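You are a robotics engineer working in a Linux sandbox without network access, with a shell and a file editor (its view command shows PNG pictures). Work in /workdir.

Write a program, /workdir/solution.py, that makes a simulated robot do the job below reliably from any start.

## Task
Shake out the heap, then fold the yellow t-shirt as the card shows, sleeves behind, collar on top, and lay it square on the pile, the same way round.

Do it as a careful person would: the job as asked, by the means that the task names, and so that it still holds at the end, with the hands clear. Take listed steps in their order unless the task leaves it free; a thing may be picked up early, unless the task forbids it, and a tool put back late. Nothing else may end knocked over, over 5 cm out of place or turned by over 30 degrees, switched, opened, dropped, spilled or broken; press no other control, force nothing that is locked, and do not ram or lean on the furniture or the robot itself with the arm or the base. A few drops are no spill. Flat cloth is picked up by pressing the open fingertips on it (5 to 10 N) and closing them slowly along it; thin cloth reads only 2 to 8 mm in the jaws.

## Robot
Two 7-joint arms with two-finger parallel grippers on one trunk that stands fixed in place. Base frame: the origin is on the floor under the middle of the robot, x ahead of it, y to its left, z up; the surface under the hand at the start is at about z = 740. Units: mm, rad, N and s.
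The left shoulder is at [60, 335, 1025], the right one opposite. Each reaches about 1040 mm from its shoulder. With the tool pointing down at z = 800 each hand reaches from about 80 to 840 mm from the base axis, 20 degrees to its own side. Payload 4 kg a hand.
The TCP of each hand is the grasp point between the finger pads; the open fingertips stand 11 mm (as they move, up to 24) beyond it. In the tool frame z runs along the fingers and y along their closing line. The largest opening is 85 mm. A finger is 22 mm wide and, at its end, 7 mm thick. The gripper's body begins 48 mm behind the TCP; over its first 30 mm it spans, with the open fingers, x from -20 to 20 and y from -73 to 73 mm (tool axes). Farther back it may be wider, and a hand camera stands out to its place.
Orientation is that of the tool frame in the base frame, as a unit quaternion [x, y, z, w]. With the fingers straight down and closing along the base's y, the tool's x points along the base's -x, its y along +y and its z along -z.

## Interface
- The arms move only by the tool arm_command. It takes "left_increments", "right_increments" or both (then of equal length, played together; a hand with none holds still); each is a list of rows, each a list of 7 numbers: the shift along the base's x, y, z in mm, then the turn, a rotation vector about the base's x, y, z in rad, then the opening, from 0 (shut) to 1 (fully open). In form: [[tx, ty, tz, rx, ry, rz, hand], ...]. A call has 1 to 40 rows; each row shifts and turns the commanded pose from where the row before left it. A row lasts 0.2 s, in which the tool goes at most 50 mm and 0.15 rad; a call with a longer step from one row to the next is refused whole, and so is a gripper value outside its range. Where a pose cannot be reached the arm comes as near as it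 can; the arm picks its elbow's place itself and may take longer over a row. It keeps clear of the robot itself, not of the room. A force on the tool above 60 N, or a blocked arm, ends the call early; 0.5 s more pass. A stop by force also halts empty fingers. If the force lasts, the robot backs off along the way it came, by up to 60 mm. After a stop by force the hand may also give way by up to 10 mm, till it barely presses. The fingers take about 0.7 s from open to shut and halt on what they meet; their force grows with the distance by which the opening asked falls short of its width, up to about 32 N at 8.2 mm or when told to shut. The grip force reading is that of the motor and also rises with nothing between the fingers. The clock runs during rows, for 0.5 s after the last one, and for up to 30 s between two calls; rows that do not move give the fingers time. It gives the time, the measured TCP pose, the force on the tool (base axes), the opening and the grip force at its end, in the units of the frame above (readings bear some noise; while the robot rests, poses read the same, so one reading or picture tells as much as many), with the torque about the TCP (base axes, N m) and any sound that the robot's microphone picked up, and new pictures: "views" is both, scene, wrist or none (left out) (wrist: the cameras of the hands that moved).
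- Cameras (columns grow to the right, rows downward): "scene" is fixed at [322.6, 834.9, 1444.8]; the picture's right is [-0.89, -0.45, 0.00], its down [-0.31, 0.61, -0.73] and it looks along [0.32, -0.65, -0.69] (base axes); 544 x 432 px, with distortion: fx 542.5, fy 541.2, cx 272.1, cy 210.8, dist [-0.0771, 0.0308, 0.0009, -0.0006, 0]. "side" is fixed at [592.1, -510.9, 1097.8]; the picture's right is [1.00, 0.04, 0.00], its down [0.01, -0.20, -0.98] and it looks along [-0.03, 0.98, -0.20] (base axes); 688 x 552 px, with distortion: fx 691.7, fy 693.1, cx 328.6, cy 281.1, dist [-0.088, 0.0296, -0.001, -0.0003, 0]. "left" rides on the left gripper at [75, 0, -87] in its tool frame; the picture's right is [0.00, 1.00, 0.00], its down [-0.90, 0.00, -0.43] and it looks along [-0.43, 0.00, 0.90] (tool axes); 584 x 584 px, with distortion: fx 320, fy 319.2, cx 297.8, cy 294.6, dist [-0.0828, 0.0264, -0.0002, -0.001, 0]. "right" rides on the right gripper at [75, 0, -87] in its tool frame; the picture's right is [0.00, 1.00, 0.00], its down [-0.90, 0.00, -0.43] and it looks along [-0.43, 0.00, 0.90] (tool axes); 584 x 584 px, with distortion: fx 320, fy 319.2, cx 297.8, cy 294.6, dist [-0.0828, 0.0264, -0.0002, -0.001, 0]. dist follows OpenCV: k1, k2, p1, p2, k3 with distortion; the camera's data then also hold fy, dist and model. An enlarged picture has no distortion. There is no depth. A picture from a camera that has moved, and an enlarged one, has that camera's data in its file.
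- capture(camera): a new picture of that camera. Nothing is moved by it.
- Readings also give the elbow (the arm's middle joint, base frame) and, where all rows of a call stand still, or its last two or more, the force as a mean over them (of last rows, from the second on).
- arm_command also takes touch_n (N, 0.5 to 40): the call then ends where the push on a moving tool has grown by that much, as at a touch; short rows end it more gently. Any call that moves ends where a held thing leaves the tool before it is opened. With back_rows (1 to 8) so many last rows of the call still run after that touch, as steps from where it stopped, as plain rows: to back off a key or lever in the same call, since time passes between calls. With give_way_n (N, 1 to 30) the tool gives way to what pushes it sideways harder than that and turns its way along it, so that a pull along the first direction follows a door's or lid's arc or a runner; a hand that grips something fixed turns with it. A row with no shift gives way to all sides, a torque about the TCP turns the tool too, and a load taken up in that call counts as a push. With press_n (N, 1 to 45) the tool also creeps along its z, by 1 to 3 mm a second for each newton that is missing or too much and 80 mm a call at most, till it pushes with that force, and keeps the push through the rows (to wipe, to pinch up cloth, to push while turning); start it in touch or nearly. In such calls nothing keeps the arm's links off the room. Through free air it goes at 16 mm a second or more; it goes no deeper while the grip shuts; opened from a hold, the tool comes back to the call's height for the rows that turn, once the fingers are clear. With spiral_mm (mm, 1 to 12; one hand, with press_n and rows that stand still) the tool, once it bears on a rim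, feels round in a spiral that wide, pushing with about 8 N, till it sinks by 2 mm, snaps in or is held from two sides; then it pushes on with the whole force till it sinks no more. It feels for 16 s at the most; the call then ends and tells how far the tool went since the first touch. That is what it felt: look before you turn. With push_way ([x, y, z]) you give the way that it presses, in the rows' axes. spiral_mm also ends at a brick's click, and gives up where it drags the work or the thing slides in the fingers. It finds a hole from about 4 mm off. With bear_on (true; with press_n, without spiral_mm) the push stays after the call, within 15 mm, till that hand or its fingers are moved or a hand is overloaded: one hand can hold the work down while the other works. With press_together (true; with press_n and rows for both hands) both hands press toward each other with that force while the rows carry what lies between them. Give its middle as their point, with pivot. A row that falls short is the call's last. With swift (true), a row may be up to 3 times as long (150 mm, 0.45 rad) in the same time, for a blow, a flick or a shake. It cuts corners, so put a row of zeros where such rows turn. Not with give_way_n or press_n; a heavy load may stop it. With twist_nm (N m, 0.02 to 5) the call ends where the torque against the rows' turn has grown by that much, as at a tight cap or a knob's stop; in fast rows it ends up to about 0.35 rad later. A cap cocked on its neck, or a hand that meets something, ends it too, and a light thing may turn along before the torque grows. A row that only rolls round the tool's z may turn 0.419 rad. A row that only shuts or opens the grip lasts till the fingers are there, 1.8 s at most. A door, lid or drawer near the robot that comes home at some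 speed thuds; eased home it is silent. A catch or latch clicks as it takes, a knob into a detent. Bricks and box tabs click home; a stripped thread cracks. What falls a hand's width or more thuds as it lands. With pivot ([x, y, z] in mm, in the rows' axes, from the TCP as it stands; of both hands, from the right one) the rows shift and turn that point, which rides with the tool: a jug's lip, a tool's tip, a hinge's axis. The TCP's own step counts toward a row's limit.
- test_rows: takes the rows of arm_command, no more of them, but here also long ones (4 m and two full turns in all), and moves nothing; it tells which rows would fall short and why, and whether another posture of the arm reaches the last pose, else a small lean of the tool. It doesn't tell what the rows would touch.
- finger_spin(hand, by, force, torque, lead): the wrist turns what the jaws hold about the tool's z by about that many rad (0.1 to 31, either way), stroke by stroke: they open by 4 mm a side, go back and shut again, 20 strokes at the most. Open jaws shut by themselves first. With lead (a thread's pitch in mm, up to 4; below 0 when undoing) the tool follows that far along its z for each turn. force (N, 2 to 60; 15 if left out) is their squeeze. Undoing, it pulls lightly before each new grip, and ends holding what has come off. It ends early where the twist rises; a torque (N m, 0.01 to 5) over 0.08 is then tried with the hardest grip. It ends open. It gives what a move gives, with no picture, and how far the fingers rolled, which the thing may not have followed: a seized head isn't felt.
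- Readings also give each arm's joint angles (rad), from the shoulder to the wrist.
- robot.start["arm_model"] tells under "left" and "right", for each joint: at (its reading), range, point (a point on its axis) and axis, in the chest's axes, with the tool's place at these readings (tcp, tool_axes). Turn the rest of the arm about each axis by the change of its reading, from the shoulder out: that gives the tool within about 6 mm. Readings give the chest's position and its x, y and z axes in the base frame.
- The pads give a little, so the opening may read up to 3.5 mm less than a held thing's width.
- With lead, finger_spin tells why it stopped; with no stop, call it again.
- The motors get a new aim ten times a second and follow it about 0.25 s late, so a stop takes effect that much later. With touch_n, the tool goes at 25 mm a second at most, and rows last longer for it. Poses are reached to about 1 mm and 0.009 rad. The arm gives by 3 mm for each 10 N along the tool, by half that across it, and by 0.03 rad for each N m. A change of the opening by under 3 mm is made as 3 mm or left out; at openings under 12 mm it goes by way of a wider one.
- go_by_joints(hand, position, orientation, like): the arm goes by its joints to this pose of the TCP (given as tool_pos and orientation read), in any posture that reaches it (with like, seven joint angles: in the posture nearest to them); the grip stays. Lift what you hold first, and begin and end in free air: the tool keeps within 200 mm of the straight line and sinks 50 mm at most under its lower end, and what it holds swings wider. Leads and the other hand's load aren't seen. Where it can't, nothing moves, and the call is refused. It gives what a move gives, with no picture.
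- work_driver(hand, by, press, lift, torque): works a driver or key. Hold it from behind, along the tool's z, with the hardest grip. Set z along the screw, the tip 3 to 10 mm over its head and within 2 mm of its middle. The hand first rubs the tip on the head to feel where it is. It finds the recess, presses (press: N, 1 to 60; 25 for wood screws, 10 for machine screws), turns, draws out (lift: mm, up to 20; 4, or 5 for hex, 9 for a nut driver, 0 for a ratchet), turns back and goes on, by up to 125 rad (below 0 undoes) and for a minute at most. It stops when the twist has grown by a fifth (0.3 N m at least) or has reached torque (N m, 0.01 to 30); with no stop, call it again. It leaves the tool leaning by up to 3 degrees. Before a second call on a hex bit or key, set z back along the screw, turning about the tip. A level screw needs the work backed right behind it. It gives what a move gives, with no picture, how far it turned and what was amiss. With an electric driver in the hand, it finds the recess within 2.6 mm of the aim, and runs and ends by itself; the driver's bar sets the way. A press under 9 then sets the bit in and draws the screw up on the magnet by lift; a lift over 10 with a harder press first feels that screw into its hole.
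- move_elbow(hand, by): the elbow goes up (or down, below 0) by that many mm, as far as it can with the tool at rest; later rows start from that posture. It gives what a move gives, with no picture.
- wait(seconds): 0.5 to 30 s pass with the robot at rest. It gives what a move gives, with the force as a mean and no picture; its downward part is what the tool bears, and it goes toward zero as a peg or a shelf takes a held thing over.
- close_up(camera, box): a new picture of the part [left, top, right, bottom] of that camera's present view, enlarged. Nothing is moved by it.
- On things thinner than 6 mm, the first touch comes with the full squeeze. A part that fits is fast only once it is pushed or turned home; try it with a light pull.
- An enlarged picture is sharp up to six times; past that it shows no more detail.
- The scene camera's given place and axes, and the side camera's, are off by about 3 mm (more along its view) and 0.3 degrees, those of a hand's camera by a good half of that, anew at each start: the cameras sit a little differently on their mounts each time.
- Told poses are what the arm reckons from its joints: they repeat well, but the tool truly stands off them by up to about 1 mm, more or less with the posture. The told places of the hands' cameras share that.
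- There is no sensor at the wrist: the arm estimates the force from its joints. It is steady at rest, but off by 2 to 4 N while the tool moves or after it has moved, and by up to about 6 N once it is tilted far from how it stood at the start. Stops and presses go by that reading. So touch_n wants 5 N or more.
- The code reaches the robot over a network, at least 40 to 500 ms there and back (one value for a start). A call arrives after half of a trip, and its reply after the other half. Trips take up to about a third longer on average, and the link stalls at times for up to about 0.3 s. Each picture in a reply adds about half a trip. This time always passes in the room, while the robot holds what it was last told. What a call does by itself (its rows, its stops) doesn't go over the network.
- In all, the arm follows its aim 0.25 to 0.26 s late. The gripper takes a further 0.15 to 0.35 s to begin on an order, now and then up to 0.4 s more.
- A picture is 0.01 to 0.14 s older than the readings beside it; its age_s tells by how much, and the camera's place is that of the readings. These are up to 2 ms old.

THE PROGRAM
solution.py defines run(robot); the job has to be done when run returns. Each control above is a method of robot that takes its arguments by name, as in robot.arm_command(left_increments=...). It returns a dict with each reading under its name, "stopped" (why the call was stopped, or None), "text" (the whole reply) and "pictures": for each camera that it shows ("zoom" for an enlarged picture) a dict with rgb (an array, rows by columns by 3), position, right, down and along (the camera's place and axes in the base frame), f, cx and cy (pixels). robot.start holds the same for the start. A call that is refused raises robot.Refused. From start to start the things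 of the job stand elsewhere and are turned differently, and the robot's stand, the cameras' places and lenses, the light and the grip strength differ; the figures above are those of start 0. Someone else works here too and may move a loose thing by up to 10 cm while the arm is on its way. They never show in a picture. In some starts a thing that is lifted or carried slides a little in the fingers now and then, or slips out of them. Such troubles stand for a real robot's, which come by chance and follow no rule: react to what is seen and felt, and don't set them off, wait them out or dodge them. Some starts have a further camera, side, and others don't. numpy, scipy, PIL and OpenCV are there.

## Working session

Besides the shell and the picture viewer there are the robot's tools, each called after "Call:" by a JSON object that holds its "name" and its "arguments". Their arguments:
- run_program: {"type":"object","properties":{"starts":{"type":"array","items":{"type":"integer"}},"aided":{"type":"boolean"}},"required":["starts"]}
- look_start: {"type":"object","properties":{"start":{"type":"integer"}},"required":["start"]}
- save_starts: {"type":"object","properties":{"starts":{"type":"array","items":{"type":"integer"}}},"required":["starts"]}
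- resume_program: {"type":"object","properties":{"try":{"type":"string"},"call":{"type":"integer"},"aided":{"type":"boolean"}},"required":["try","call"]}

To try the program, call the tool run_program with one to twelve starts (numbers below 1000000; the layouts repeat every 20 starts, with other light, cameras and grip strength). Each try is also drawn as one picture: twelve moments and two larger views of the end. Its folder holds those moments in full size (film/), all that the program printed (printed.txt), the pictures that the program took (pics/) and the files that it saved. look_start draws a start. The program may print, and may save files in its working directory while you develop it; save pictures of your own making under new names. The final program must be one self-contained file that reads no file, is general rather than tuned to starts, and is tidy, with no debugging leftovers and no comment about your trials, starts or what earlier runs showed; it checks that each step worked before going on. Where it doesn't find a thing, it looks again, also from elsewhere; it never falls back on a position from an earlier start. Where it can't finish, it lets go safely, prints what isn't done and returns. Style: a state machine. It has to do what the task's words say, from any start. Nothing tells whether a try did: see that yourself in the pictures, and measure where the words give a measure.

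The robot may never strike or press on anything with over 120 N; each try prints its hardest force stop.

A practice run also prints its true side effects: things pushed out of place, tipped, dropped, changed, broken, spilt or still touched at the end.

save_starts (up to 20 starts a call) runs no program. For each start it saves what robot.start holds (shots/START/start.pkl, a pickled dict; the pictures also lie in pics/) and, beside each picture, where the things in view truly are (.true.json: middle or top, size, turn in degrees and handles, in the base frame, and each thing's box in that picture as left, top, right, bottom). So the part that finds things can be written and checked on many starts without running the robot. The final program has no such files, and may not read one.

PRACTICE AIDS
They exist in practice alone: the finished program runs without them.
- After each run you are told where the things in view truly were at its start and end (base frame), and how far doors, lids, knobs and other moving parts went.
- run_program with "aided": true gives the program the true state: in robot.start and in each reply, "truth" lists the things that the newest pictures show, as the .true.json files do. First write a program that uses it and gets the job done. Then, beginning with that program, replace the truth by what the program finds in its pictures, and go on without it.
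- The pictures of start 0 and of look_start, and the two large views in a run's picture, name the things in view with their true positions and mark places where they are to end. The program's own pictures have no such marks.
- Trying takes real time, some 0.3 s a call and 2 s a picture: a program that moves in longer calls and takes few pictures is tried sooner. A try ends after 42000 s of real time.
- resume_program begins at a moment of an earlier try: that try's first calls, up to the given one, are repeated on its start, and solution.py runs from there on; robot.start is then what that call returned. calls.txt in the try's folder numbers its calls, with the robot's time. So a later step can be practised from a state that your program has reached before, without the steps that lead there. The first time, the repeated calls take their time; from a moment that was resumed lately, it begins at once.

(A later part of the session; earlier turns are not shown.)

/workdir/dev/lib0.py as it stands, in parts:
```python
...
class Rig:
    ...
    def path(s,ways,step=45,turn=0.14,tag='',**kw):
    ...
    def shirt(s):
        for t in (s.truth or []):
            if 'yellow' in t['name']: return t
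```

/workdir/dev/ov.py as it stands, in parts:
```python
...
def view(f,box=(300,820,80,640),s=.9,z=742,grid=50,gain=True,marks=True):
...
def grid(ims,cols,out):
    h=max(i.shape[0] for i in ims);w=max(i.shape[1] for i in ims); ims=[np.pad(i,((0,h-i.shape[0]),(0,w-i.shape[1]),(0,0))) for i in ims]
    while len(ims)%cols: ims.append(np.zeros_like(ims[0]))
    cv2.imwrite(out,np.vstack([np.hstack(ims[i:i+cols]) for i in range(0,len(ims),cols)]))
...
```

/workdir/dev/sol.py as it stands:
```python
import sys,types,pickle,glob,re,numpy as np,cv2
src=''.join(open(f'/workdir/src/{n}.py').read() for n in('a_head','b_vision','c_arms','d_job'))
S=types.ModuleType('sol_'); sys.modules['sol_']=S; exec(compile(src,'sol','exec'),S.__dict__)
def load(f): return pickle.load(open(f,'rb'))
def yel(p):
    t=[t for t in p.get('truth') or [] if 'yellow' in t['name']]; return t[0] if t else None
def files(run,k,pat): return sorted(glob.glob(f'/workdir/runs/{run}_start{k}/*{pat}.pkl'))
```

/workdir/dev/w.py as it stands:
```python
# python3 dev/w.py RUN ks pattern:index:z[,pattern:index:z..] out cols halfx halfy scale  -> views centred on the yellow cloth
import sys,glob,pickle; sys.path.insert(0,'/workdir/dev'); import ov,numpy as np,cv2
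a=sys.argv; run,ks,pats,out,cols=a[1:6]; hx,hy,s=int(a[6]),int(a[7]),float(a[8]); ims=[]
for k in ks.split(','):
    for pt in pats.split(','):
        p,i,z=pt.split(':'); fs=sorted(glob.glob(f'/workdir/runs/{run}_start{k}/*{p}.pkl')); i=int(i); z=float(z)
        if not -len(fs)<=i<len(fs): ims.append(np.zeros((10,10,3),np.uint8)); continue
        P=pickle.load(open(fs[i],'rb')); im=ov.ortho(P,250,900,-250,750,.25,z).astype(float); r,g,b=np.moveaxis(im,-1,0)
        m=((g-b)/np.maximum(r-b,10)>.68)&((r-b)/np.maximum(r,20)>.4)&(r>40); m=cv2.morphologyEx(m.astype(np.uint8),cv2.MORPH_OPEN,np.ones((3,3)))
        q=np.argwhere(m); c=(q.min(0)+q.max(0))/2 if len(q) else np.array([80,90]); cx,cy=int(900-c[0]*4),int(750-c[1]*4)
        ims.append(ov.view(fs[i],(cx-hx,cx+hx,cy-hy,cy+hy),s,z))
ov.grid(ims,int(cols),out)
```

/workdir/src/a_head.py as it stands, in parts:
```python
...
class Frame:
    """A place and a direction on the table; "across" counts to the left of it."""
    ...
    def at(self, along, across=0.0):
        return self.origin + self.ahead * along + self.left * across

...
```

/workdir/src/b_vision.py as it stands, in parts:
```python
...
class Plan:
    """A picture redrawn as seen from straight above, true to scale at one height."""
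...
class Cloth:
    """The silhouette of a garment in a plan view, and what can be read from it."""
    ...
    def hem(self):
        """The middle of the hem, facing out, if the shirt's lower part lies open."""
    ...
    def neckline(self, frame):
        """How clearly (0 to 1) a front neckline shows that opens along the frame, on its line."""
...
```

```bash
cd /workdir && grep -v "^\[" runs/015_start110/log.txt | cut -c1-330; echo; grep -n -B12 -A25 "left the tool" runs/015_start117/log.txt | cut -c1-250
```

```text
     neckline 0.88 14
     neckline 0.1 -166
     layout 10 {'PILE_RELEASE': (30, 32, 26, 0), 'AGAIN': 1}
     pile ([631, -6], 13.9, 217, 182) 798.7 edge 348.0 place ([757, 359], -10.0)
     truth 09_assess_leftzoom {'corners': [[664, 369, 744], [516, 538, 748], [465, 465, 742], [634, 321, 744]], 'top_z': 851.0, 'own_corners': [[642, 425, 741], [570, 416, 741], [514, 519, 741], [618, 344, 741]], 'lies_open': 0.2, 'neck': [479, 443, 745]}
     assess SHAKE hem None face_up False top None
     targets {'left': [523, 519, 740, 119, 0, 0], 'right': [625, 335, 740, 92, -2, 48]}
     ! off right 12 0.02 [372, 570, 890, 92, 13, 46] [1.304, 1.244, 0.377, 0.524, -0.574, 0.606, 0.611]
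     truth 12_assess_leftzoom {'corners': [[708, 288, 750], [722, 583, 759], [334, 581, 763], [392, 257, 742]], 'top_z': 784.0, 'own_corners': [[392, 257, 742], [708, 288, 750], [715, 573, 761], [356, 572, 763]], 'lies_open': 0.64, 'neck': [531, 437, 742]}
     neckline 0.08 -84
     assess SPREAD hem ([551, 260], -84.0) face_up True top None
     targets {'left': [399, 259, 740, 141, 0, 0], 'right': [702, 289, 740, 51, 21, 26]}
     truth 15_assess_leftzoom {'corners': [[756, 513, 742], [390, 607, 750], [352, 186, 750], [697, 211, 745]], 'top_z': 772.0, 'own_corners': [[749, 513, 749], [697, 211, 745], [358, 196, 754], [430, 559, 750]], 'lies_open': 0.93, 'neck': [325, 440, 711]}
     neckline 0.61 169
     assess SPREAD hem ([731, 360], -11.2) face_up True top None
     targets {'left': [741, 496, 740, 79, 0, 0], 'right': [690, 228, 740, 79, 6, 31]}
     truth 19_assess_leftzoom {'corners': [[685, 205, 744], [697, 529, 743], [341, 496, 750], [377, 215, 745]], 'top_z': 781.0, 'own_corners': [[683, 206, 756], [385, 210, 744], [326, 463, 745], [691, 511, 751]], 'lies_open': 0.68, 'neck': [517, 421, 742]}
     assess SPREAD hem ([534, 206], -92.2) face_up True top None
     targets {'left': [381, 220, 740, 133, 0, 0], 'right': [683, 207, 740, 43, 15, 14]}
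     truth 22_assess_leftzoom {'corners': [[766, 515, 751], [408, 618, 746], [356, 198, 747], [706, 201, 744]], 'top_z': 768.0, 'own_corners': [[706, 201, 744], [766, 515, 751], [440, 592, 760], [372, 196, 744]], 'lies_open': 0.97, 'neck': [334, 440, 717]}
     neckline 0.76 169
     assess SPREAD hem ([741, 353], -10.7) face_up True top None
     targets {'left': [751, 497, 740, 79, 0, 0], 'right': [698, 216, 740, 79, 6, 31]}
     truth 26_assess_leftzoom {'corners': [[689, 198, 746], [720, 525, 750], [321, 518, 743], [377, 211, 753]], 'top_z': 781.0, 'own_corners': [[377, 211, 753], [689, 198, 746], [706, 525, 748], [327, 504, 742]], 'lies_open': 0.73, 'neck': [536, 417, 742]}
     assess SPREAD hem ([532, 196], -91.0) face_up True top None

21-[shake] #23 t=42 real=1238 l:[695,569,786] F[1,1,0] w3.2 g23 J[-0.4,0.9,-0.0,1.4,-0.2,0.6,0.5] r:[375,566,782] F[0,2,-1] w3.2 g23 J[1.3,1.4,0.3,0.5,-0.6,0.5,0.7]
22-[shake.let_go] #24 t=46 real=1299 l:[694,570,885] F[0,1,0] w60.5 g0 J[-0.4,0.8,-0.0,1.3,-0.2,0.8,0.5] r:[375,567,883] F[0,2,0] w60.0 g0 J[1.3,1.2,0.4,0.6,-0.6,0.5,0.7]
23-[assess.look] #25 t=51 real=1322 l:[490,390,1195] F[0,1,0] w85.1 g0 J[-0.2,0.2,-0.0,1.1,-0.0,1.7,0.2] r:[470,-153,1011] F[0,1,0] w84.9 g0 J[1.0,0.3,0.8,1.6,-0.3,1.2,0.4]
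24-     truth 12_assess_leftzoom {'corners': [[707, 289, 749], [739, 574, 748], [346, 588, 756], [391, 263, 742]], 'top_z': 784.0, 'own_corners': [[391, 263, 742], [707, 289, 749], [730, 565, 751], [359, 574, 753]], 'lies_open': 0.62, 'neck': [536, 4
25-     neckline 0.14 -85
26-     assess SPREAD hem ([553, 263], -85.0) face_up True top None
27-     targets {'left': [400, 266, 740, 140, 0, 0], 'right': [703, 290, 740, 50, 22, 26]}
28-[spread.pinch] #29 t=57 real=1364 l:[399,266,745] F[1,0,2] w27.6 g0 J[0.3,0.6,0.1,2.2,-0.2,0.4,-2.4] r:[704,289,750] F[1,1,6] w28.3 g1 J[0.9,1.4,0.5,0.6,-0.7,0.7,0.4]
29-[spread.pinch] #30 t=59 real=1457 l:[401,266,745] F[1,2,7] w1.6 g22 J[0.3,0.6,0.1,2.2,-0.2,0.4,-2.4] r:[703,291,750] F[0,1,8] w1.6 g23 J[0.9,1.4,0.5,0.5,-0.7,0.7,0.4]
30-[spread] #31 t=61 real=1530 l:[409,306,816] F[1,-1,-1] w1.6 g23 J[0.2,0.4,0.2,2.1,-0.1,0.6,-2.3] r:[685,268,816] F[-2,1,0] w0.0 g19 J[0.9,1.2,0.5,0.6,-0.7,0.9,0.1]
31-     ! off left 462 0.75 [480, 518, 1220, 90, 3, 1] [0.201, 0.426, 0.176, 2.129, -0.124, 0.593, -2.26]
32-     ! off right 455 2.1 [480, 222, 1220, -90, 19, 25] [0.864, 1.232, 0.545, 0.597, -0.73, 0.899, 0.056]
33:     > stopped in row 5 (right hand): the held thing left the tool; the commanded pose is now the measured one
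34-[put_down] #32 t=64 real=1601 r:[685,268,899] F[-1,0,1] w40.0 g0 J[0.8,1.2,0.6,0.5,-0.7,1.0,-0.0]
35-[put_down.lay_loose.let_go] #33 t=66 real=1651 l:[409,306,916] F[0,0,-1] w50.4 g0 J[0.3,0.2,0.2,2.0,-0.1,0.9,-2.3]
36-[assess.look] #34 t=70 real=1669 l:[492,389,1200] F[0,0,0] w85.1 g0 J[-0.1,0.2,0.1,1.1,-0.0,1.7,0.2] r:[471,-150,1021] F[-2,0,-1] w85.1 g0 J[1.0,0.3,0.8,1.6,-0.3,1.3,0.4]
37-     truth 15_assess_leftzoom {'corners': [[706, 272, 750], [743, 573, 748], [339, 581, 753], [384, 256, 744]], 'top_z': 781.0, 'own_corners': [[384, 256, 744], [706, 272, 750], [735, 564, 749], [353, 568, 751]], 'lies_open': 0.65, 'neck': [535, 4
38-     neckline 0.11 -87
39-     assess SPREAD hem ([550, 254], -86.9) face_up True top None
40-     targets {'left': [395, 259, 740, 138, 0, 0], 'right': [704, 276, 740, 48, 21, 24]}
41-[spread.pinch] #38 t=76 real=1717 l:[395,258,750] F[0,1,0] w28.3 g0 J[0.3,0.6,0.2,2.2,-0.2,0.4,-2.4] r:[704,276,754] F[-1,-1,0] w28.3 g0 J[0.8,1.3,0.4,0.6,-0.6,0.8,0.3]
42-[spread.pinch] #39 t=79 real=1802 l:[397,259,745] F[2,2,7] w2.1 g22 J[0.3,0.6,0.2,2.2,-0.2,0.3,-2.4] r:[704,279,750] F[-2,1,7] w2.1 g23 J[0.8,1.3,0.4,0.6,-0.6,0.8,0.3]
43-[spread] #40 t=84 real=1963 l:[477,518,1217] F[0,0,0] w2.1 g23 J[-0.3,0.4,0.2,0.8,-0.1,2.0,-1.1] r:[480,219,1213] F[-1,0,0] w2.1 g23 J[1.2,0.6,0.9,0.7,-0.7,1.5,-2.2]
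44-[spread.shake_between] #41 t=88 real=2045 l:[477,518,1217] F[0,-1,1] w2.1 g23 J[-0.3,0.4,0.2,0.8,-0.1,2.0,-1.1] r:[479,218,1212] F[-1,2,0] w2.1 g23 J[1.2,0.6,0.9,0.7,-0.7,1.5,-2.2]
45-[spread] #42 t=92 real=2184 l:[714,480,750] F[0,1,0] w2.1 g22 J[-0.3,0.9,0.1,1.4,-0.3,0.5,-1.0] r:[696,180,746] F[-1,0,3] w1.6 g23 J[0.8,1.3,0.8,0.6,-0.9,1.1,-2.0]
46-[spread.let_go] #43 t=96 real=2270 l:[744,478,849] F[1,1,0] w28.1 g0 J[-0.2,0.8,0.1,1.2,-0.3,0.8,-1.1] r:[726,177,843] F[-2,1,2] w27.6 g0 J[0.8,1.2,0.8,0.6,-0.9,1.1,-2.0]
47-[assess.look] #44 t=100 real=2290 l:[489,391,1197] F[0,0,0] w85.1 g0 J[-0.2,0.2,-0.1,1.1,0.0,1.7,0.1] r:[470,-154,1012] F[-1,0,0] w85.1 g0 J[0.7,0.3,0.4,1.6,-0.1,1.2,0.3]
48-     truth 18_assess_leftzoom {'corners': [[746, 488, 746], [406, 585, 746], [366, 130, 746], [710, 182, 748]], 'top_z': 762.0, 'own_corners': [[737, 483, 748], [710, 182, 748], [370, 142, 745], [435, 580, 754]], 'lies_open': 0.97, 'neck': [326, 3
49-[assess.shows_front] #48 t=105 real=2315 l:[260,410,997] F[1,0,-1] w85.1 g0 J[-0.4,-0.2,-0.0,2.1,-0.0,1.2,-2.0]
50-     neckline 0.04 174
51-     assess FOLD_SLEEVE hem ([735, 330], -6.3) face_up False top ([304, 389], -7.5)
52-     sleeve -1 [[65, -197, -253, -232, -205, -163, -162, -161, -161, -161, -161], [104, 192, 227, 224, 201, 163, 162, 162, 161, 161, 161]]
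53-     targets {'left': [376, 137, 740, -8, 0, 0]}
54-[fold_sleeve.pinch] #50 t=110 real=2351 l:[373,137,745] F[0,1,1] w32.0 g0 J[0.3,0.7,-0.4,2.1,0.5,0.5,-1.0]
55-[fold_sleeve.pinch] #51 t=113 real=2424 l:[375,138,745] F[1,3,7] w2.3 g23 J[0.3,0.7,-0.4,2.1,0.5,0.5,-0.9]
56-[fold_sleeve] #52 t=117 real=2540 l:[397,406,777] F[1,-1,0] w2.3 g23 J[-0.5,0.6,-0.4,2.2,0.5,0.5,-0.1]
57-[fold_sleeve.let_go] #53 t=119 real=2583 l:[397,405,877] F[2,0,0] w32.4 g0 J[-0.7,0.4,-0.6,2.0,0.3,0.8,0.0]
58-[fold_sleeve.look] #54 t=122 real=2593 l:[490,389,1197] F[1,1,0] w85.1 g0 J[-0.6,0.3,-0.7,1.1,0.2,1.7,-0.0] r:[470,-154,1012] F[1,0,0] w85.1 g0 J[0.7,0.3,0.4,1.6,-0.1,1.2,0.3]
```

```bash
cd /workdir && find runs -name "*.pkl" | sed 's/.*\/[0-9]*_//' | sort | uniq -c; find runs -name "*.png" | wc -l; grep -h -B1 -A1 "neckline" runs/01[0-5]_start*/log.txt | grep -A1 "shows_front" | grep neckline | awk '{print $2}' | sort -n | tr '\n' ' '; python3 dev/w.py 015 110 "assess_leftzoom:1:742,assess_leftzoom:2:742,assess_leftzoom:3:742,assess_leftzoom:4:742" out/a.png 2 270 270 1.3
```

```text
    415 assess_left.pkl
    305 assess_leftzoom.pkl
     62 fold_corner_left.pkl
     89 fold_corner_leftzoom.pkl
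     80 fold_corners_left.pkl
     18 fold_corners_leftzoom.pkl
     18 fold_corners_side.pkl
    119 fold_hem_left.pkl
     80 fold_hem_leftzoom.pkl
      7 fold_hem_scene.pkl
     17 fold_hem_side.pkl
    167 fold_sides_left.pkl
     64 fold_sides_leftzoom.pkl
     39 fold_sides_side.pkl
     76 fold_sleeve_left.pkl
     98 fold_sleeve_leftzoom.pkl
      1 inspect_leftzoom.pkl
     96 inspect_right.pkl
    124 inspect_rightzoom.pkl
      7 inspect_scene.pkl
      7 inspect_side.pkl
      7 lay_again_scene.pkl
      2 look_left.pkl
      5 look_leftzoom.pkl
      4 look_on_pile_right.pkl
      7 look_on_pile_rightzoom.pkl
      1 put_down_left.pkl
      1 put_down_side.pkl
      1 shake_left.pkl
      1 shake_side.pkl
     12 spread_left.pkl
     12 spread_side.pkl
      1 start0/carry_scene.pkl
      1 start0/carry_side.pkl
      1 start0/end_scene.pkl
      1 start0/end_side.pkl
      1 start0/end_wide.pkl
      1 start0/end_zoom.pkl
      1 start0/flat_wide.pkl
      1 start0/flat_zoom.pkl
      1 start0/fold-1_scene.pkl
      1 start0/fold1_scene.pkl
      1 start0/hang_scene.pkl
      1 start0/hang_side.pkl
      1 start0/heap_wide.pkl
      1 start0/heap_zoom.pkl
      1 start0/hem_scene.pkl
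      1 start0/laid_scene.pkl
      1 start0/packet_wide.pkl
      1 start0/packet_zoom.pkl
      1 start0/s1_wide.pkl
      1 start0/s1_zoom.pkl
      1 start0/side1_wide.pkl
      1 start0/side1_zoom.pkl
      1 start0/side2_wide.pkl
      1 start0/side2_zoom.pkl
      1 start0/top_left.pkl
      1 start0/top_right.pkl
      1 start10/flat_wide.pkl
      1 start10/flat_zoom.pkl
      1 start10/hang_scene.pkl
      1 start10/hang_side.pkl
      1 start10/heap_wide.pkl
      1 start10/heap_zoom.pkl
      1 start10/s1_wide.pkl
      1 start10/s1_zoom.pkl
      1 start12/carry_scene.pkl
      1 start12/carry_side.pkl
      1 start12/end_scene.pkl
      1 start12/end_side.pkl
      1 start12/end_wide.pkl
      1 start12/end_zoom.pkl
      1 start12/flat_wide.pkl
      1 start12/flat_zoom.pkl
      1 start12/hang_scene.pkl
      1 start12/hang_side.pkl
      1 start12/heap_wide.pkl
      1 start12/heap_zoom.pkl
      1 start12/hem_scene.pkl
      1 start12/laid_scene.pkl
      1 start12/packet_wide.pkl
      1 start12/packet_zoom.pkl
      1 start12/s1_wide.pkl
      1 start12/s1_zoom.pkl
      1 start12/side1_wide.pkl
      1 start12/side1_zoom.pkl
      1 start12/side2_wide.pkl
      1 start12/side2_zoom.pkl
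      1 start12/sleeve-1_wide.pkl
      1 start12/sleeve-1_zoom.pkl
      1 start12/sleeve1_wide.pkl
      1 start12/sleeve1_zoom.pkl
      1 start12/top_left.pkl
      1 start12/top_right.pkl
      1 start14/carry_scene.pkl
      1 start14/carry_side.pkl
      1 start14/end_scene.pkl
      1 start14/end_side.pkl
      1 start14/end_wide.pkl
      1 start14/end_zoom.pkl
      1 start14/flat_wide.pkl
      1 start14/flat_zoom.pkl
      1 start14/fold-1_scene.pkl
      1 start14/fold1_scene.pkl
      1 start14/hang_scene.pkl
      1 start14/hang_side.pkl
      1 start14/heap_wide.pkl
      1 start14/heap_zoom.pkl
      1 start14/hem_scene.pkl
      1 start14/laid_scene.pkl
      1 start14/packet_wide.pkl
      1 start14/packet_zoom.pkl
      1 start14/s1_wide.pkl
      1 start14/s1_zoom.pkl
      1 start14/side1_wide.pkl
      1 start14/side1_zoom.pkl
      1 start14/side2_wide.pkl
      1 start14/side2_zoom.pkl
      1 start14/top_left.pkl
      1 start14/top_right.pkl
      1 start15/heap_wide.pkl
      1 start15/heap_zoom.pkl
      1 start15/s1_wide.pkl
      1 start15/s1_zoom.pkl
      1 start16/carry_scene.pkl
      1 start16/carry_side.pkl
      1 start16/end_scene.pkl
      1 start16/end_side.pkl
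      1 start16/end_wide.pkl
      1 start16/end_zoom.pkl
      1 start16/flat_wide.pkl
      1 start16/flat_zoom.pkl
      1 start16/fold-1_scene.pkl
      1 start16/fold1_scene.pkl
      1 start16/hang_scene.pkl
      1 start16/hang_side.pkl
      1 start16/heap_wide.pkl
      1 start16/heap_zoom.pkl
      1 start16/hem_scene.pkl
      1 start16/laid_scene.pkl
      1 start16/packet_wide.pkl
      1 start16/packet_zoom.pkl
      1 start16/s1_wide.pkl
      1 start16/s1_zoom.pkl
      1 start16/side1_wide.pkl
      1 start16/side1_zoom.pkl
      1 start16/side2_wide.pkl
      1 start16/side2_zoom.pkl
      1 start16/top_left.pkl
      1 start16/top_right.pkl
      1 start17/flat_wide.pkl
      1 start17/flat_zoom.pkl
      1 start17/hang_scene.pkl
      1 start17/hang_side.pkl
      1 start17/heap_wide.pkl
      1 start17/heap_zoom.pkl
      1 start17/s1_wide.pkl
      1 start17/s1_zoom.pkl
      1 start2/carry_scene.pkl
      1 start2/carry_side.pkl
      1 start2/end_scene.pkl
      1 start2/end_side.pkl
      1 start2/end_wide.pkl
      1 start2/end_zoom.pkl
      1 start2/flat_wide.pkl
      1 start2/flat_zoom.pkl
      1 start2/fold-1_scene.pkl
      1 start2/fold1_scene.pkl
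      1 start2/hang_scene.pkl
      1 start2/hang_side.pkl
      1 start2/heap_wide.pkl
      1 start2/heap_zoom.pkl
      1 start2/hem_scene.pkl
      1 start2/laid_scene.pkl
      1 start2/packet_wide.pkl
      1 start2/packet_zoom.pkl
      1 start2/s1_wide.pkl
      1 start2/s1_zoom.pkl
      1 start2/side1_wide.pkl
      1 start2/side1_zoom.pkl
      1 start2/side2_wide.pkl
      1 start2/side2_zoom.pkl
      1 start2/top_left.pkl
      1 start2/top_right.pkl
      1 start5/flat_wide.pkl
      1 start5/flat_zoom.pkl
      1 start5/hang_scene.pkl
      1 start5/hang_side.pkl
      1 start5/heap_wide.pkl
      1 start5/heap_zoom.pkl
      1 start5/s1_wide.pkl
      1 start5/s1_zoom.pkl
      1 start6/flat_wide.pkl
      1 start6/flat_zoom.pkl
      1 start6/hang_scene.pkl
      1 start6/hang_side.pkl
      1 start6/heap_wide.pkl
      1 start6/heap_zoom.pkl
      1 start6/s1_wide.pkl
      1 start6/s1_zoom.pkl
      1 start8/carry_scene.pkl
      1 start8/carry_side.pkl
      1 start8/end_scene.pkl
      1 start8/end_side.pkl
      1 start8/end_wide.pkl
      1 start8/end_zoom.pkl
      1 start8/flat_wide.pkl
      1 start8/flat_zoom.pkl
      1 start8/fold-1_scene.pkl
      1 start8/fold1_scene.pkl
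      1 start8/hang_scene.pkl
      1 start8/hang_side.pkl
      1 start8/heap_wide.pkl
      1 start8/heap_zoom.pkl
      1 start8/hem_scene.pkl
      1 start8/laid_scene.pkl
      1 start8/packet_wide.pkl
      1 start8/packet_zoom.pkl
      1 start8/s1_wide.pkl
      1 start8/s1_zoom.pkl
      1 start8/side1_wide.pkl
      1 start8/side1_zoom.pkl
      1 start8/side2_wide.pkl
      1 start8/side2_zoom.pkl
      1 start8/top_left.pkl
      1 start8/top_right.pkl
      1 start9/flat_wide.pkl
      1 start9/flat_zoom.pkl
      1 start9/hang_scene.pkl
      1 start9/hang_side.pkl
      1 start9/heap_wide.pkl
      1 start9/heap_zoom.pkl
      1 start9/s1_wide.pkl
      1 start9/s1_zoom.pkl
      9 straighten_left.pkl
     65 survey_left.pkl
    160 survey_right.pkl
    168 survey_rightzoom.pkl
     53 turn_over_left.pkl
    102 turn_over_right.pkl
    126 turn_over_rightzoom.pkl
     45 turn_over_scene.pkl
     34 turn_over_side.pkl
69
0.0 0.01 0.01 0.01 0.01 0.02 0.02 0.02 0.02 0.02 0.02 0.03 0.03 0.03 0.03 0.03 0.03 0.03 0.04 0.04 0.04 0.04 0.04 0.05 0.05 0.05 0.05 0.05 0.05 0.06 0.06 0.06 0.06 0.06 0.06 0.06 0.06 0.06 0.08 0.08 0.1 0.13 0.16 0.17 0.47 0.61 0.76 
```

View /workdir/out/a.png

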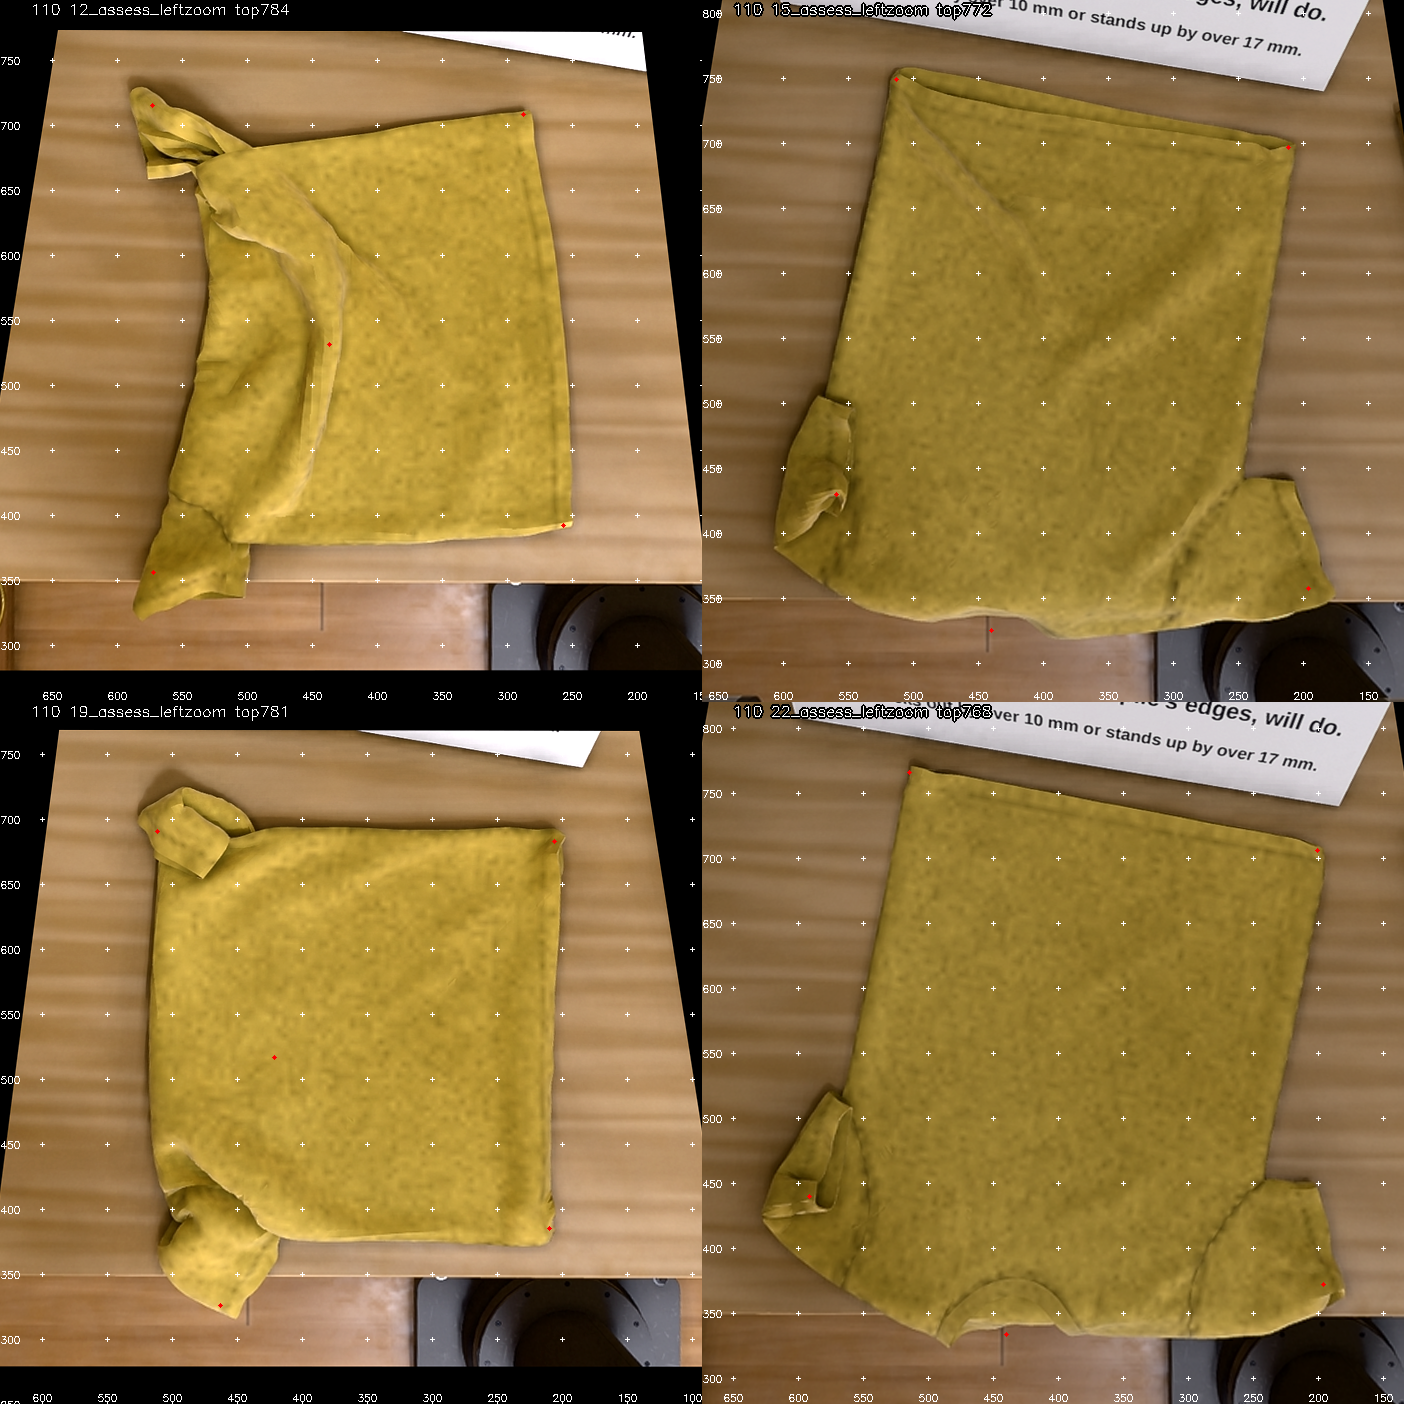

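```bash
cd /workdir && cat > dev/t_face.py <<'E'
import sys; sys.path.insert(0,'/workdir/dev')
from sol import *
import ov
R=[]
for f in sorted(glob.glob('/workdir/runs/01*_start*/*assess_left.pkl')):
    p=load(f)
    if p['position'][0]<300:
        c=S.Plan(p,742).shirt(); h=c.hem() if c else None
        t=yel(p); R.append((f,t['neck'] if t else None))
        print(f[14:],t and t['neck'],np.round(p['position']),h and (round(c.neckline(S.Frame(h.origin,h.angle+180)),2),round(h.at(-440)[0])),flush=True)
E
python3 dev/t_face.py; grep -l "neckline 0.47" runs/01*/log.txt; grep -h -A1 "assess_leftzoom" runs/01[0-5]_start*/log.txt | grep neckline | awk '{a=($3>-130&&$3<-50)?"short":"flat"; print a,$2}' | sort | awk '{s[$1]=s[$1]" "$2} END{for(k in s)print k,s[k]}'
```

```text
011_start23/18_assess_left.pkl [329.0, 512.0, 738.0] [ 207.  604. 1104.] (0.3, 755)
011_start24/18_assess_left.pkl [324.0, 350.0, 706.0] [ 208.  442. 1102.] None
011_start33/18_assess_left.pkl [330.0, 376.0, 735.0] [ 207.  447. 1105.] (0.11, 776)
011_start34/18_assess_left.pkl [334.0, 352.0, 738.0] [ 206.  436. 1102.] (0.14, 779)
011_start37/18_assess_left.pkl [346.0, 343.0, 742.0] [ 210.  430. 1110.] (0.16, 794)
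011_start39/18_assess_left.pkl [326.0, 372.0, 693.0] [ 209.  451. 1106.] None
012_start40/16_assess_left.pkl [331.0, 366.0, 740.0] [ 208.  449. 1101.] (0.24, 780)
012_start44/16_assess_left.pkl [328.0, 362.0, 708.0] [ 205.  448. 1101.] None
012_start59/16_assess_left.pkl [329.0, 339.0, 723.0] [ 209.  422. 1106.] (0.14, 769)
013_start61/16_assess_left.pkl [331.0, 556.0, 734.0] [ 209.  642. 1106.] (0.04, 765)
013_start61/20_assess_left.pkl [333.0, 555.0, 739.0] [ 208.  649. 1104.] (0.09, 764)
013_start63/16_assess_left.pkl [328.0, 477.0, 724.0] [ 207.  560. 1103.] (0.07, 760)
013_start64/16_assess_left.pkl [324.0, 357.0, 704.0] [ 209.  449. 1103.] None
013_start66/16_assess_left.pkl [330.0, 384.0, 735.0] [ 208.  466. 1106.] (0.06, 776)
013_start66/20_assess_left.pkl [334.0, 381.0, 741.0] [ 210.  460. 1102.] (0.15, 779)
013_start70/16_assess_left.pkl [323.0, 402.0, 713.0] [ 210.  484. 1106.] (0.24, 759)
013_start70/20_assess_left.pkl [325.0, 415.0, 725.0] [ 208.  504. 1103.] (0.13, 768)
runs/015_start107/log.txt
flat  0.04 0.06 0.07 0.08 0.11 0.14 0.16 0.17 0.18 0.18 0.21 0.22 0.23 0.23 0.24 0.25 0.26 0.29 0.29 0.3 0.3 0.31 0.31 0.31 0.32 0.34
short  0.05 0.06 0.08 0.08 0.08 0.08 0.09 0.09 0.09 0.1 0.1 0.1 0.11 0.11 0.11 0.12 0.12 0.12 0.12 0.13 0.13 0.14 0.14 0.14 0.15 0.17 0.19 0.19 0.19 0.2 0.2 0.28 0.29 0.54 0.64 0.69 0.69 0.7 0.71 0.71 0.71 0.73 0.73 0.73 0.74 0.75 0.77 0.77 0.78 0.78 0.79 0.79 0.8 0.82 0.84 0.86 0.87 0.88 0.91 0.92 0.94
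```

```bash
cd /workdir && grep -B3 -A1 "neckline 0.47" runs/015_start107/log.txt | cut -c1-260; grep -h -A1 "shows_front\]" runs/01[45]*/log.txt | grep neckline | tr '\n' ' '; python3 - <<'E'
import sys; sys.path.insert(0,'/workdir/dev')
from sol import *
import ov
ims=[]
for n in '011_start23/18 011_start24/18 011_start39/18 012_start40/16 012_start59/16 013_start70/16 013_start70/20 013_start63/16'.split():
    p=load(f'runs/{n}_assess_left.pkl'); y=int(p['position'][1]-85)
    ims.append(ov.view(f'runs/{n}_assess_left.pkl',(280,460,y-170,y+170),2.0,742))
ov.grid(ims,2,'out/a.png')
E
```

```text
[assess.look] #35 t=72 real=2077 l:[490,389,1195] F[1,-1,0] w84.8 g0 J[-0.2,0.2,-0.0,1.1,-0.0,1.7,0.1] r:[470,-153,1014] F[0,-1,1] w85.1 g0 J[0.8,0.3,0.6,1.6,-0.2,1.2,0.3]
     truth 15_assess_leftzoom {'corners': [[783, 560, 754], [501, 727, 741], [353, 282, 753], [693, 265, 745]], 'top_z': 763.0, 'own_corners': [[778, 555, 747], [693, 265, 745], [353, 282, 753], [505, 715, 748]], 'lies_open': 0.97, 'neck': [345, 531, 742]}
[assess.shows_front] #39 t=77 real=2101 l:[261,569,995] F[1,-2,1] w84.8 g0 J[-0.5,0.0,0.4,1.9,-0.0,1.2,-1.5]
     neckline 0.47 163
     assess FOLD_SLEEVE hem ([752, 411], -17.1) face_up False top ([335, 536], -16.4)
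     neckline 0.06 174      neckline 0.06 180      neckline 0.16 164      neckline 0.01 171      neckline 0.06 177      neckline 0.06 172      neckline 0.06 180      neckline 0.01 182      neckline 0.05 175      neckline 0.06 169      neckline 0.03 181      neckline 0.05 168      neckline 0.47 163      neckline 0.61 169      neckline 0.76 169      neckline 0.04 176      neckline 0.05 175      neckline 0.02 176      neckline 0.05 168      neckline 0.04 174 
```

View /workdir/out/a.png

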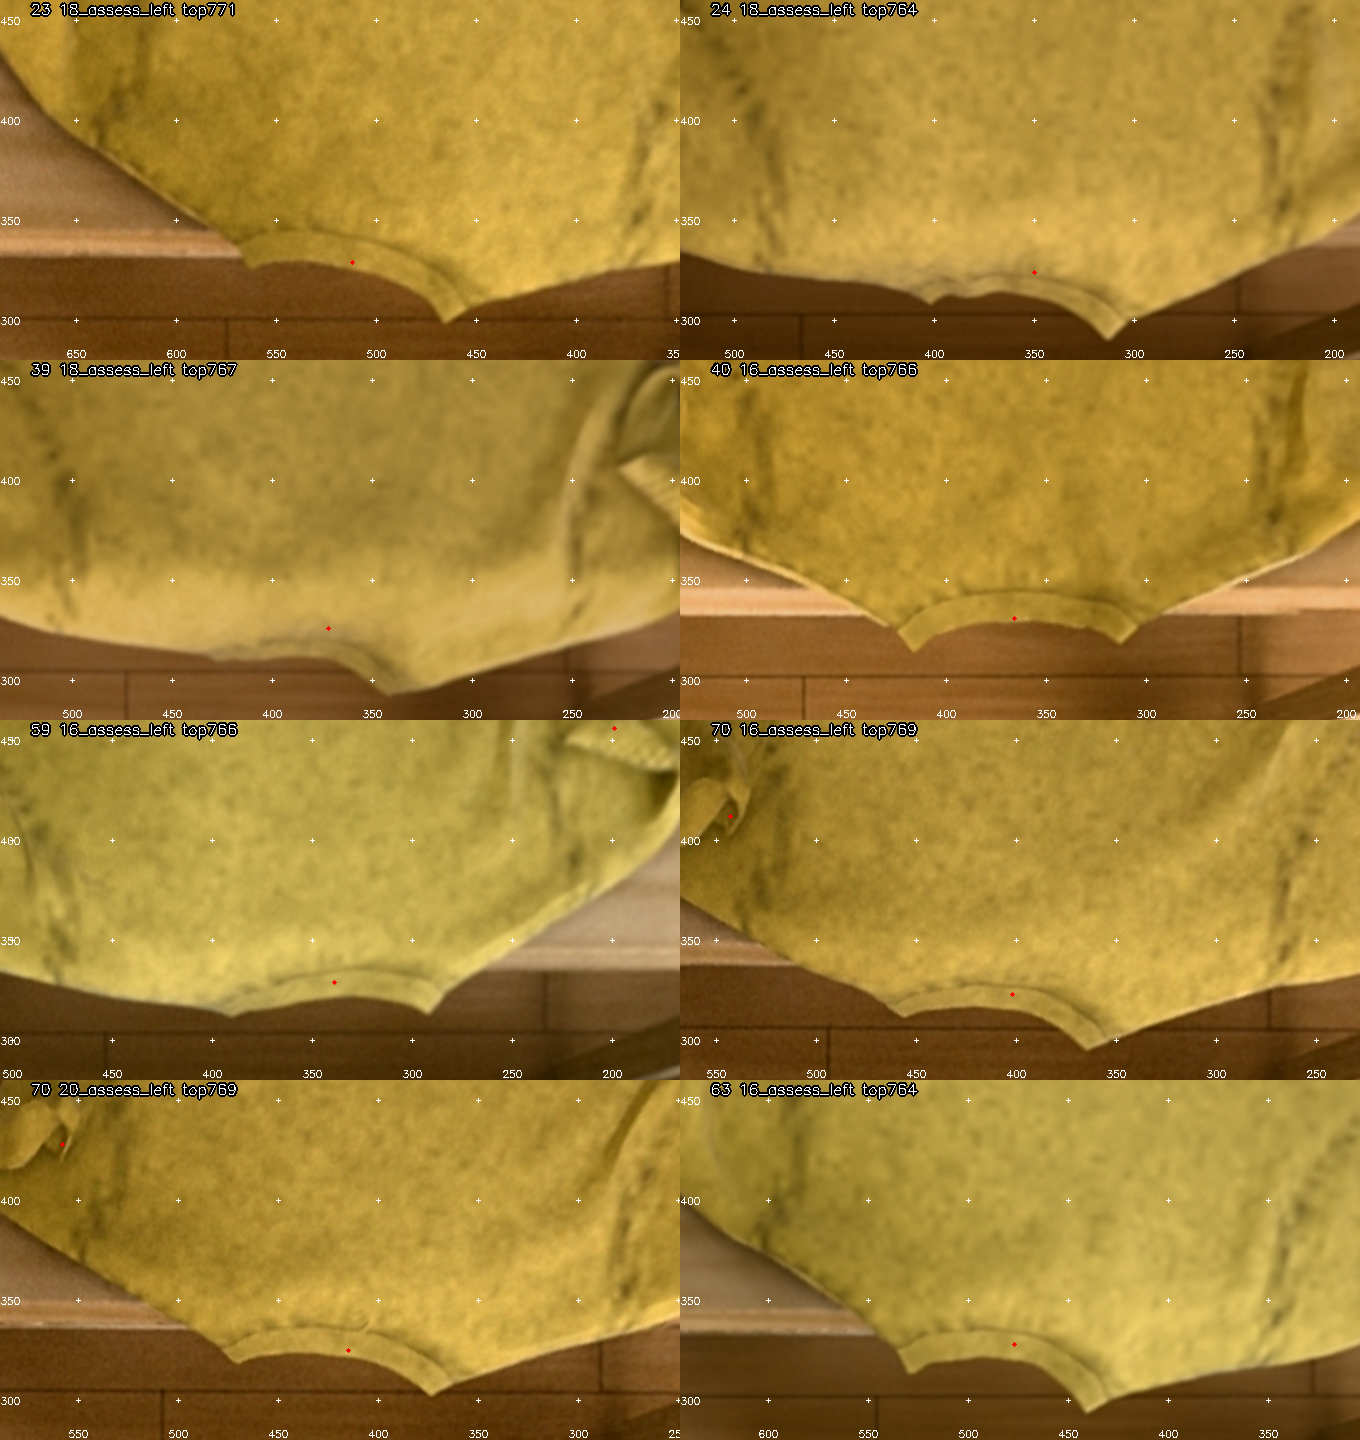

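```bash
cd /workdir && cat > dev/t_face2.py <<'E'
import sys; sys.path.insert(0,'/workdir/dev')
from sol import *
out=[]
for f in sorted(glob.glob('/workdir/runs/01[1-9]_start*/*assess_leftzoom.pkl')):
    p=load(f); t=yel(p)
    if not t or t['lies_open']<.8: continue
    c=S.Plan(p,742).shirt(); h=c.hem()
    if h is None: print(f,'no hem'); continue
    v=c.neckline(S.Frame(h.origin,h.angle+180)); out.append((round(v,2),round(347-h.at(-440)[0]),f[14:31]))
print(len(out),sorted(out)[::-1][:14])
p=load('/workdir/runs/015_start110/22_assess_leftzoom.pkl'); c=S.Plan(p,742).shirt(); h=c.hem()
for cut in(330,340,345,350,355,360):
    m=c.mask.copy(); m[:cut-150]=0; print(cut,S.Cloth(m,c.rgb).neckline(S.Frame(h.origin,h.angle+180)))
E
python3 dev/t_face2.py
```

```text
72 [(0.83, 38, '015_start110/22_a'), (0.38, 24, '011_start37/17_as'), (0.35, 55, '011_start33/17_as'), (0.34, 54, '013_start73/15_as'), (0.32, 6, '012_start51/15_as'), (0.31, 16, '015_start107/15_a'), (0.31, 10, '011_start27/17_as'), (0.31, -4, '011_start21/17_as'), (0.31, -17, '012_start49/15_as'), (0.3, 26, '013_start66/19_as'), (0.3, 12, '013_start76/18_as'), (0.3, 10, '014_start81/15_as'), (0.29, 52, '013_start70/19_as'), (0.29, 51, '013_start70/15_as')]
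330 0.37913641141936005
340 0.07546918898378686
345 0.07604045739635294
350 0.07615593085717097
355 0.07597606047605311
360 0.07662200711900544
```

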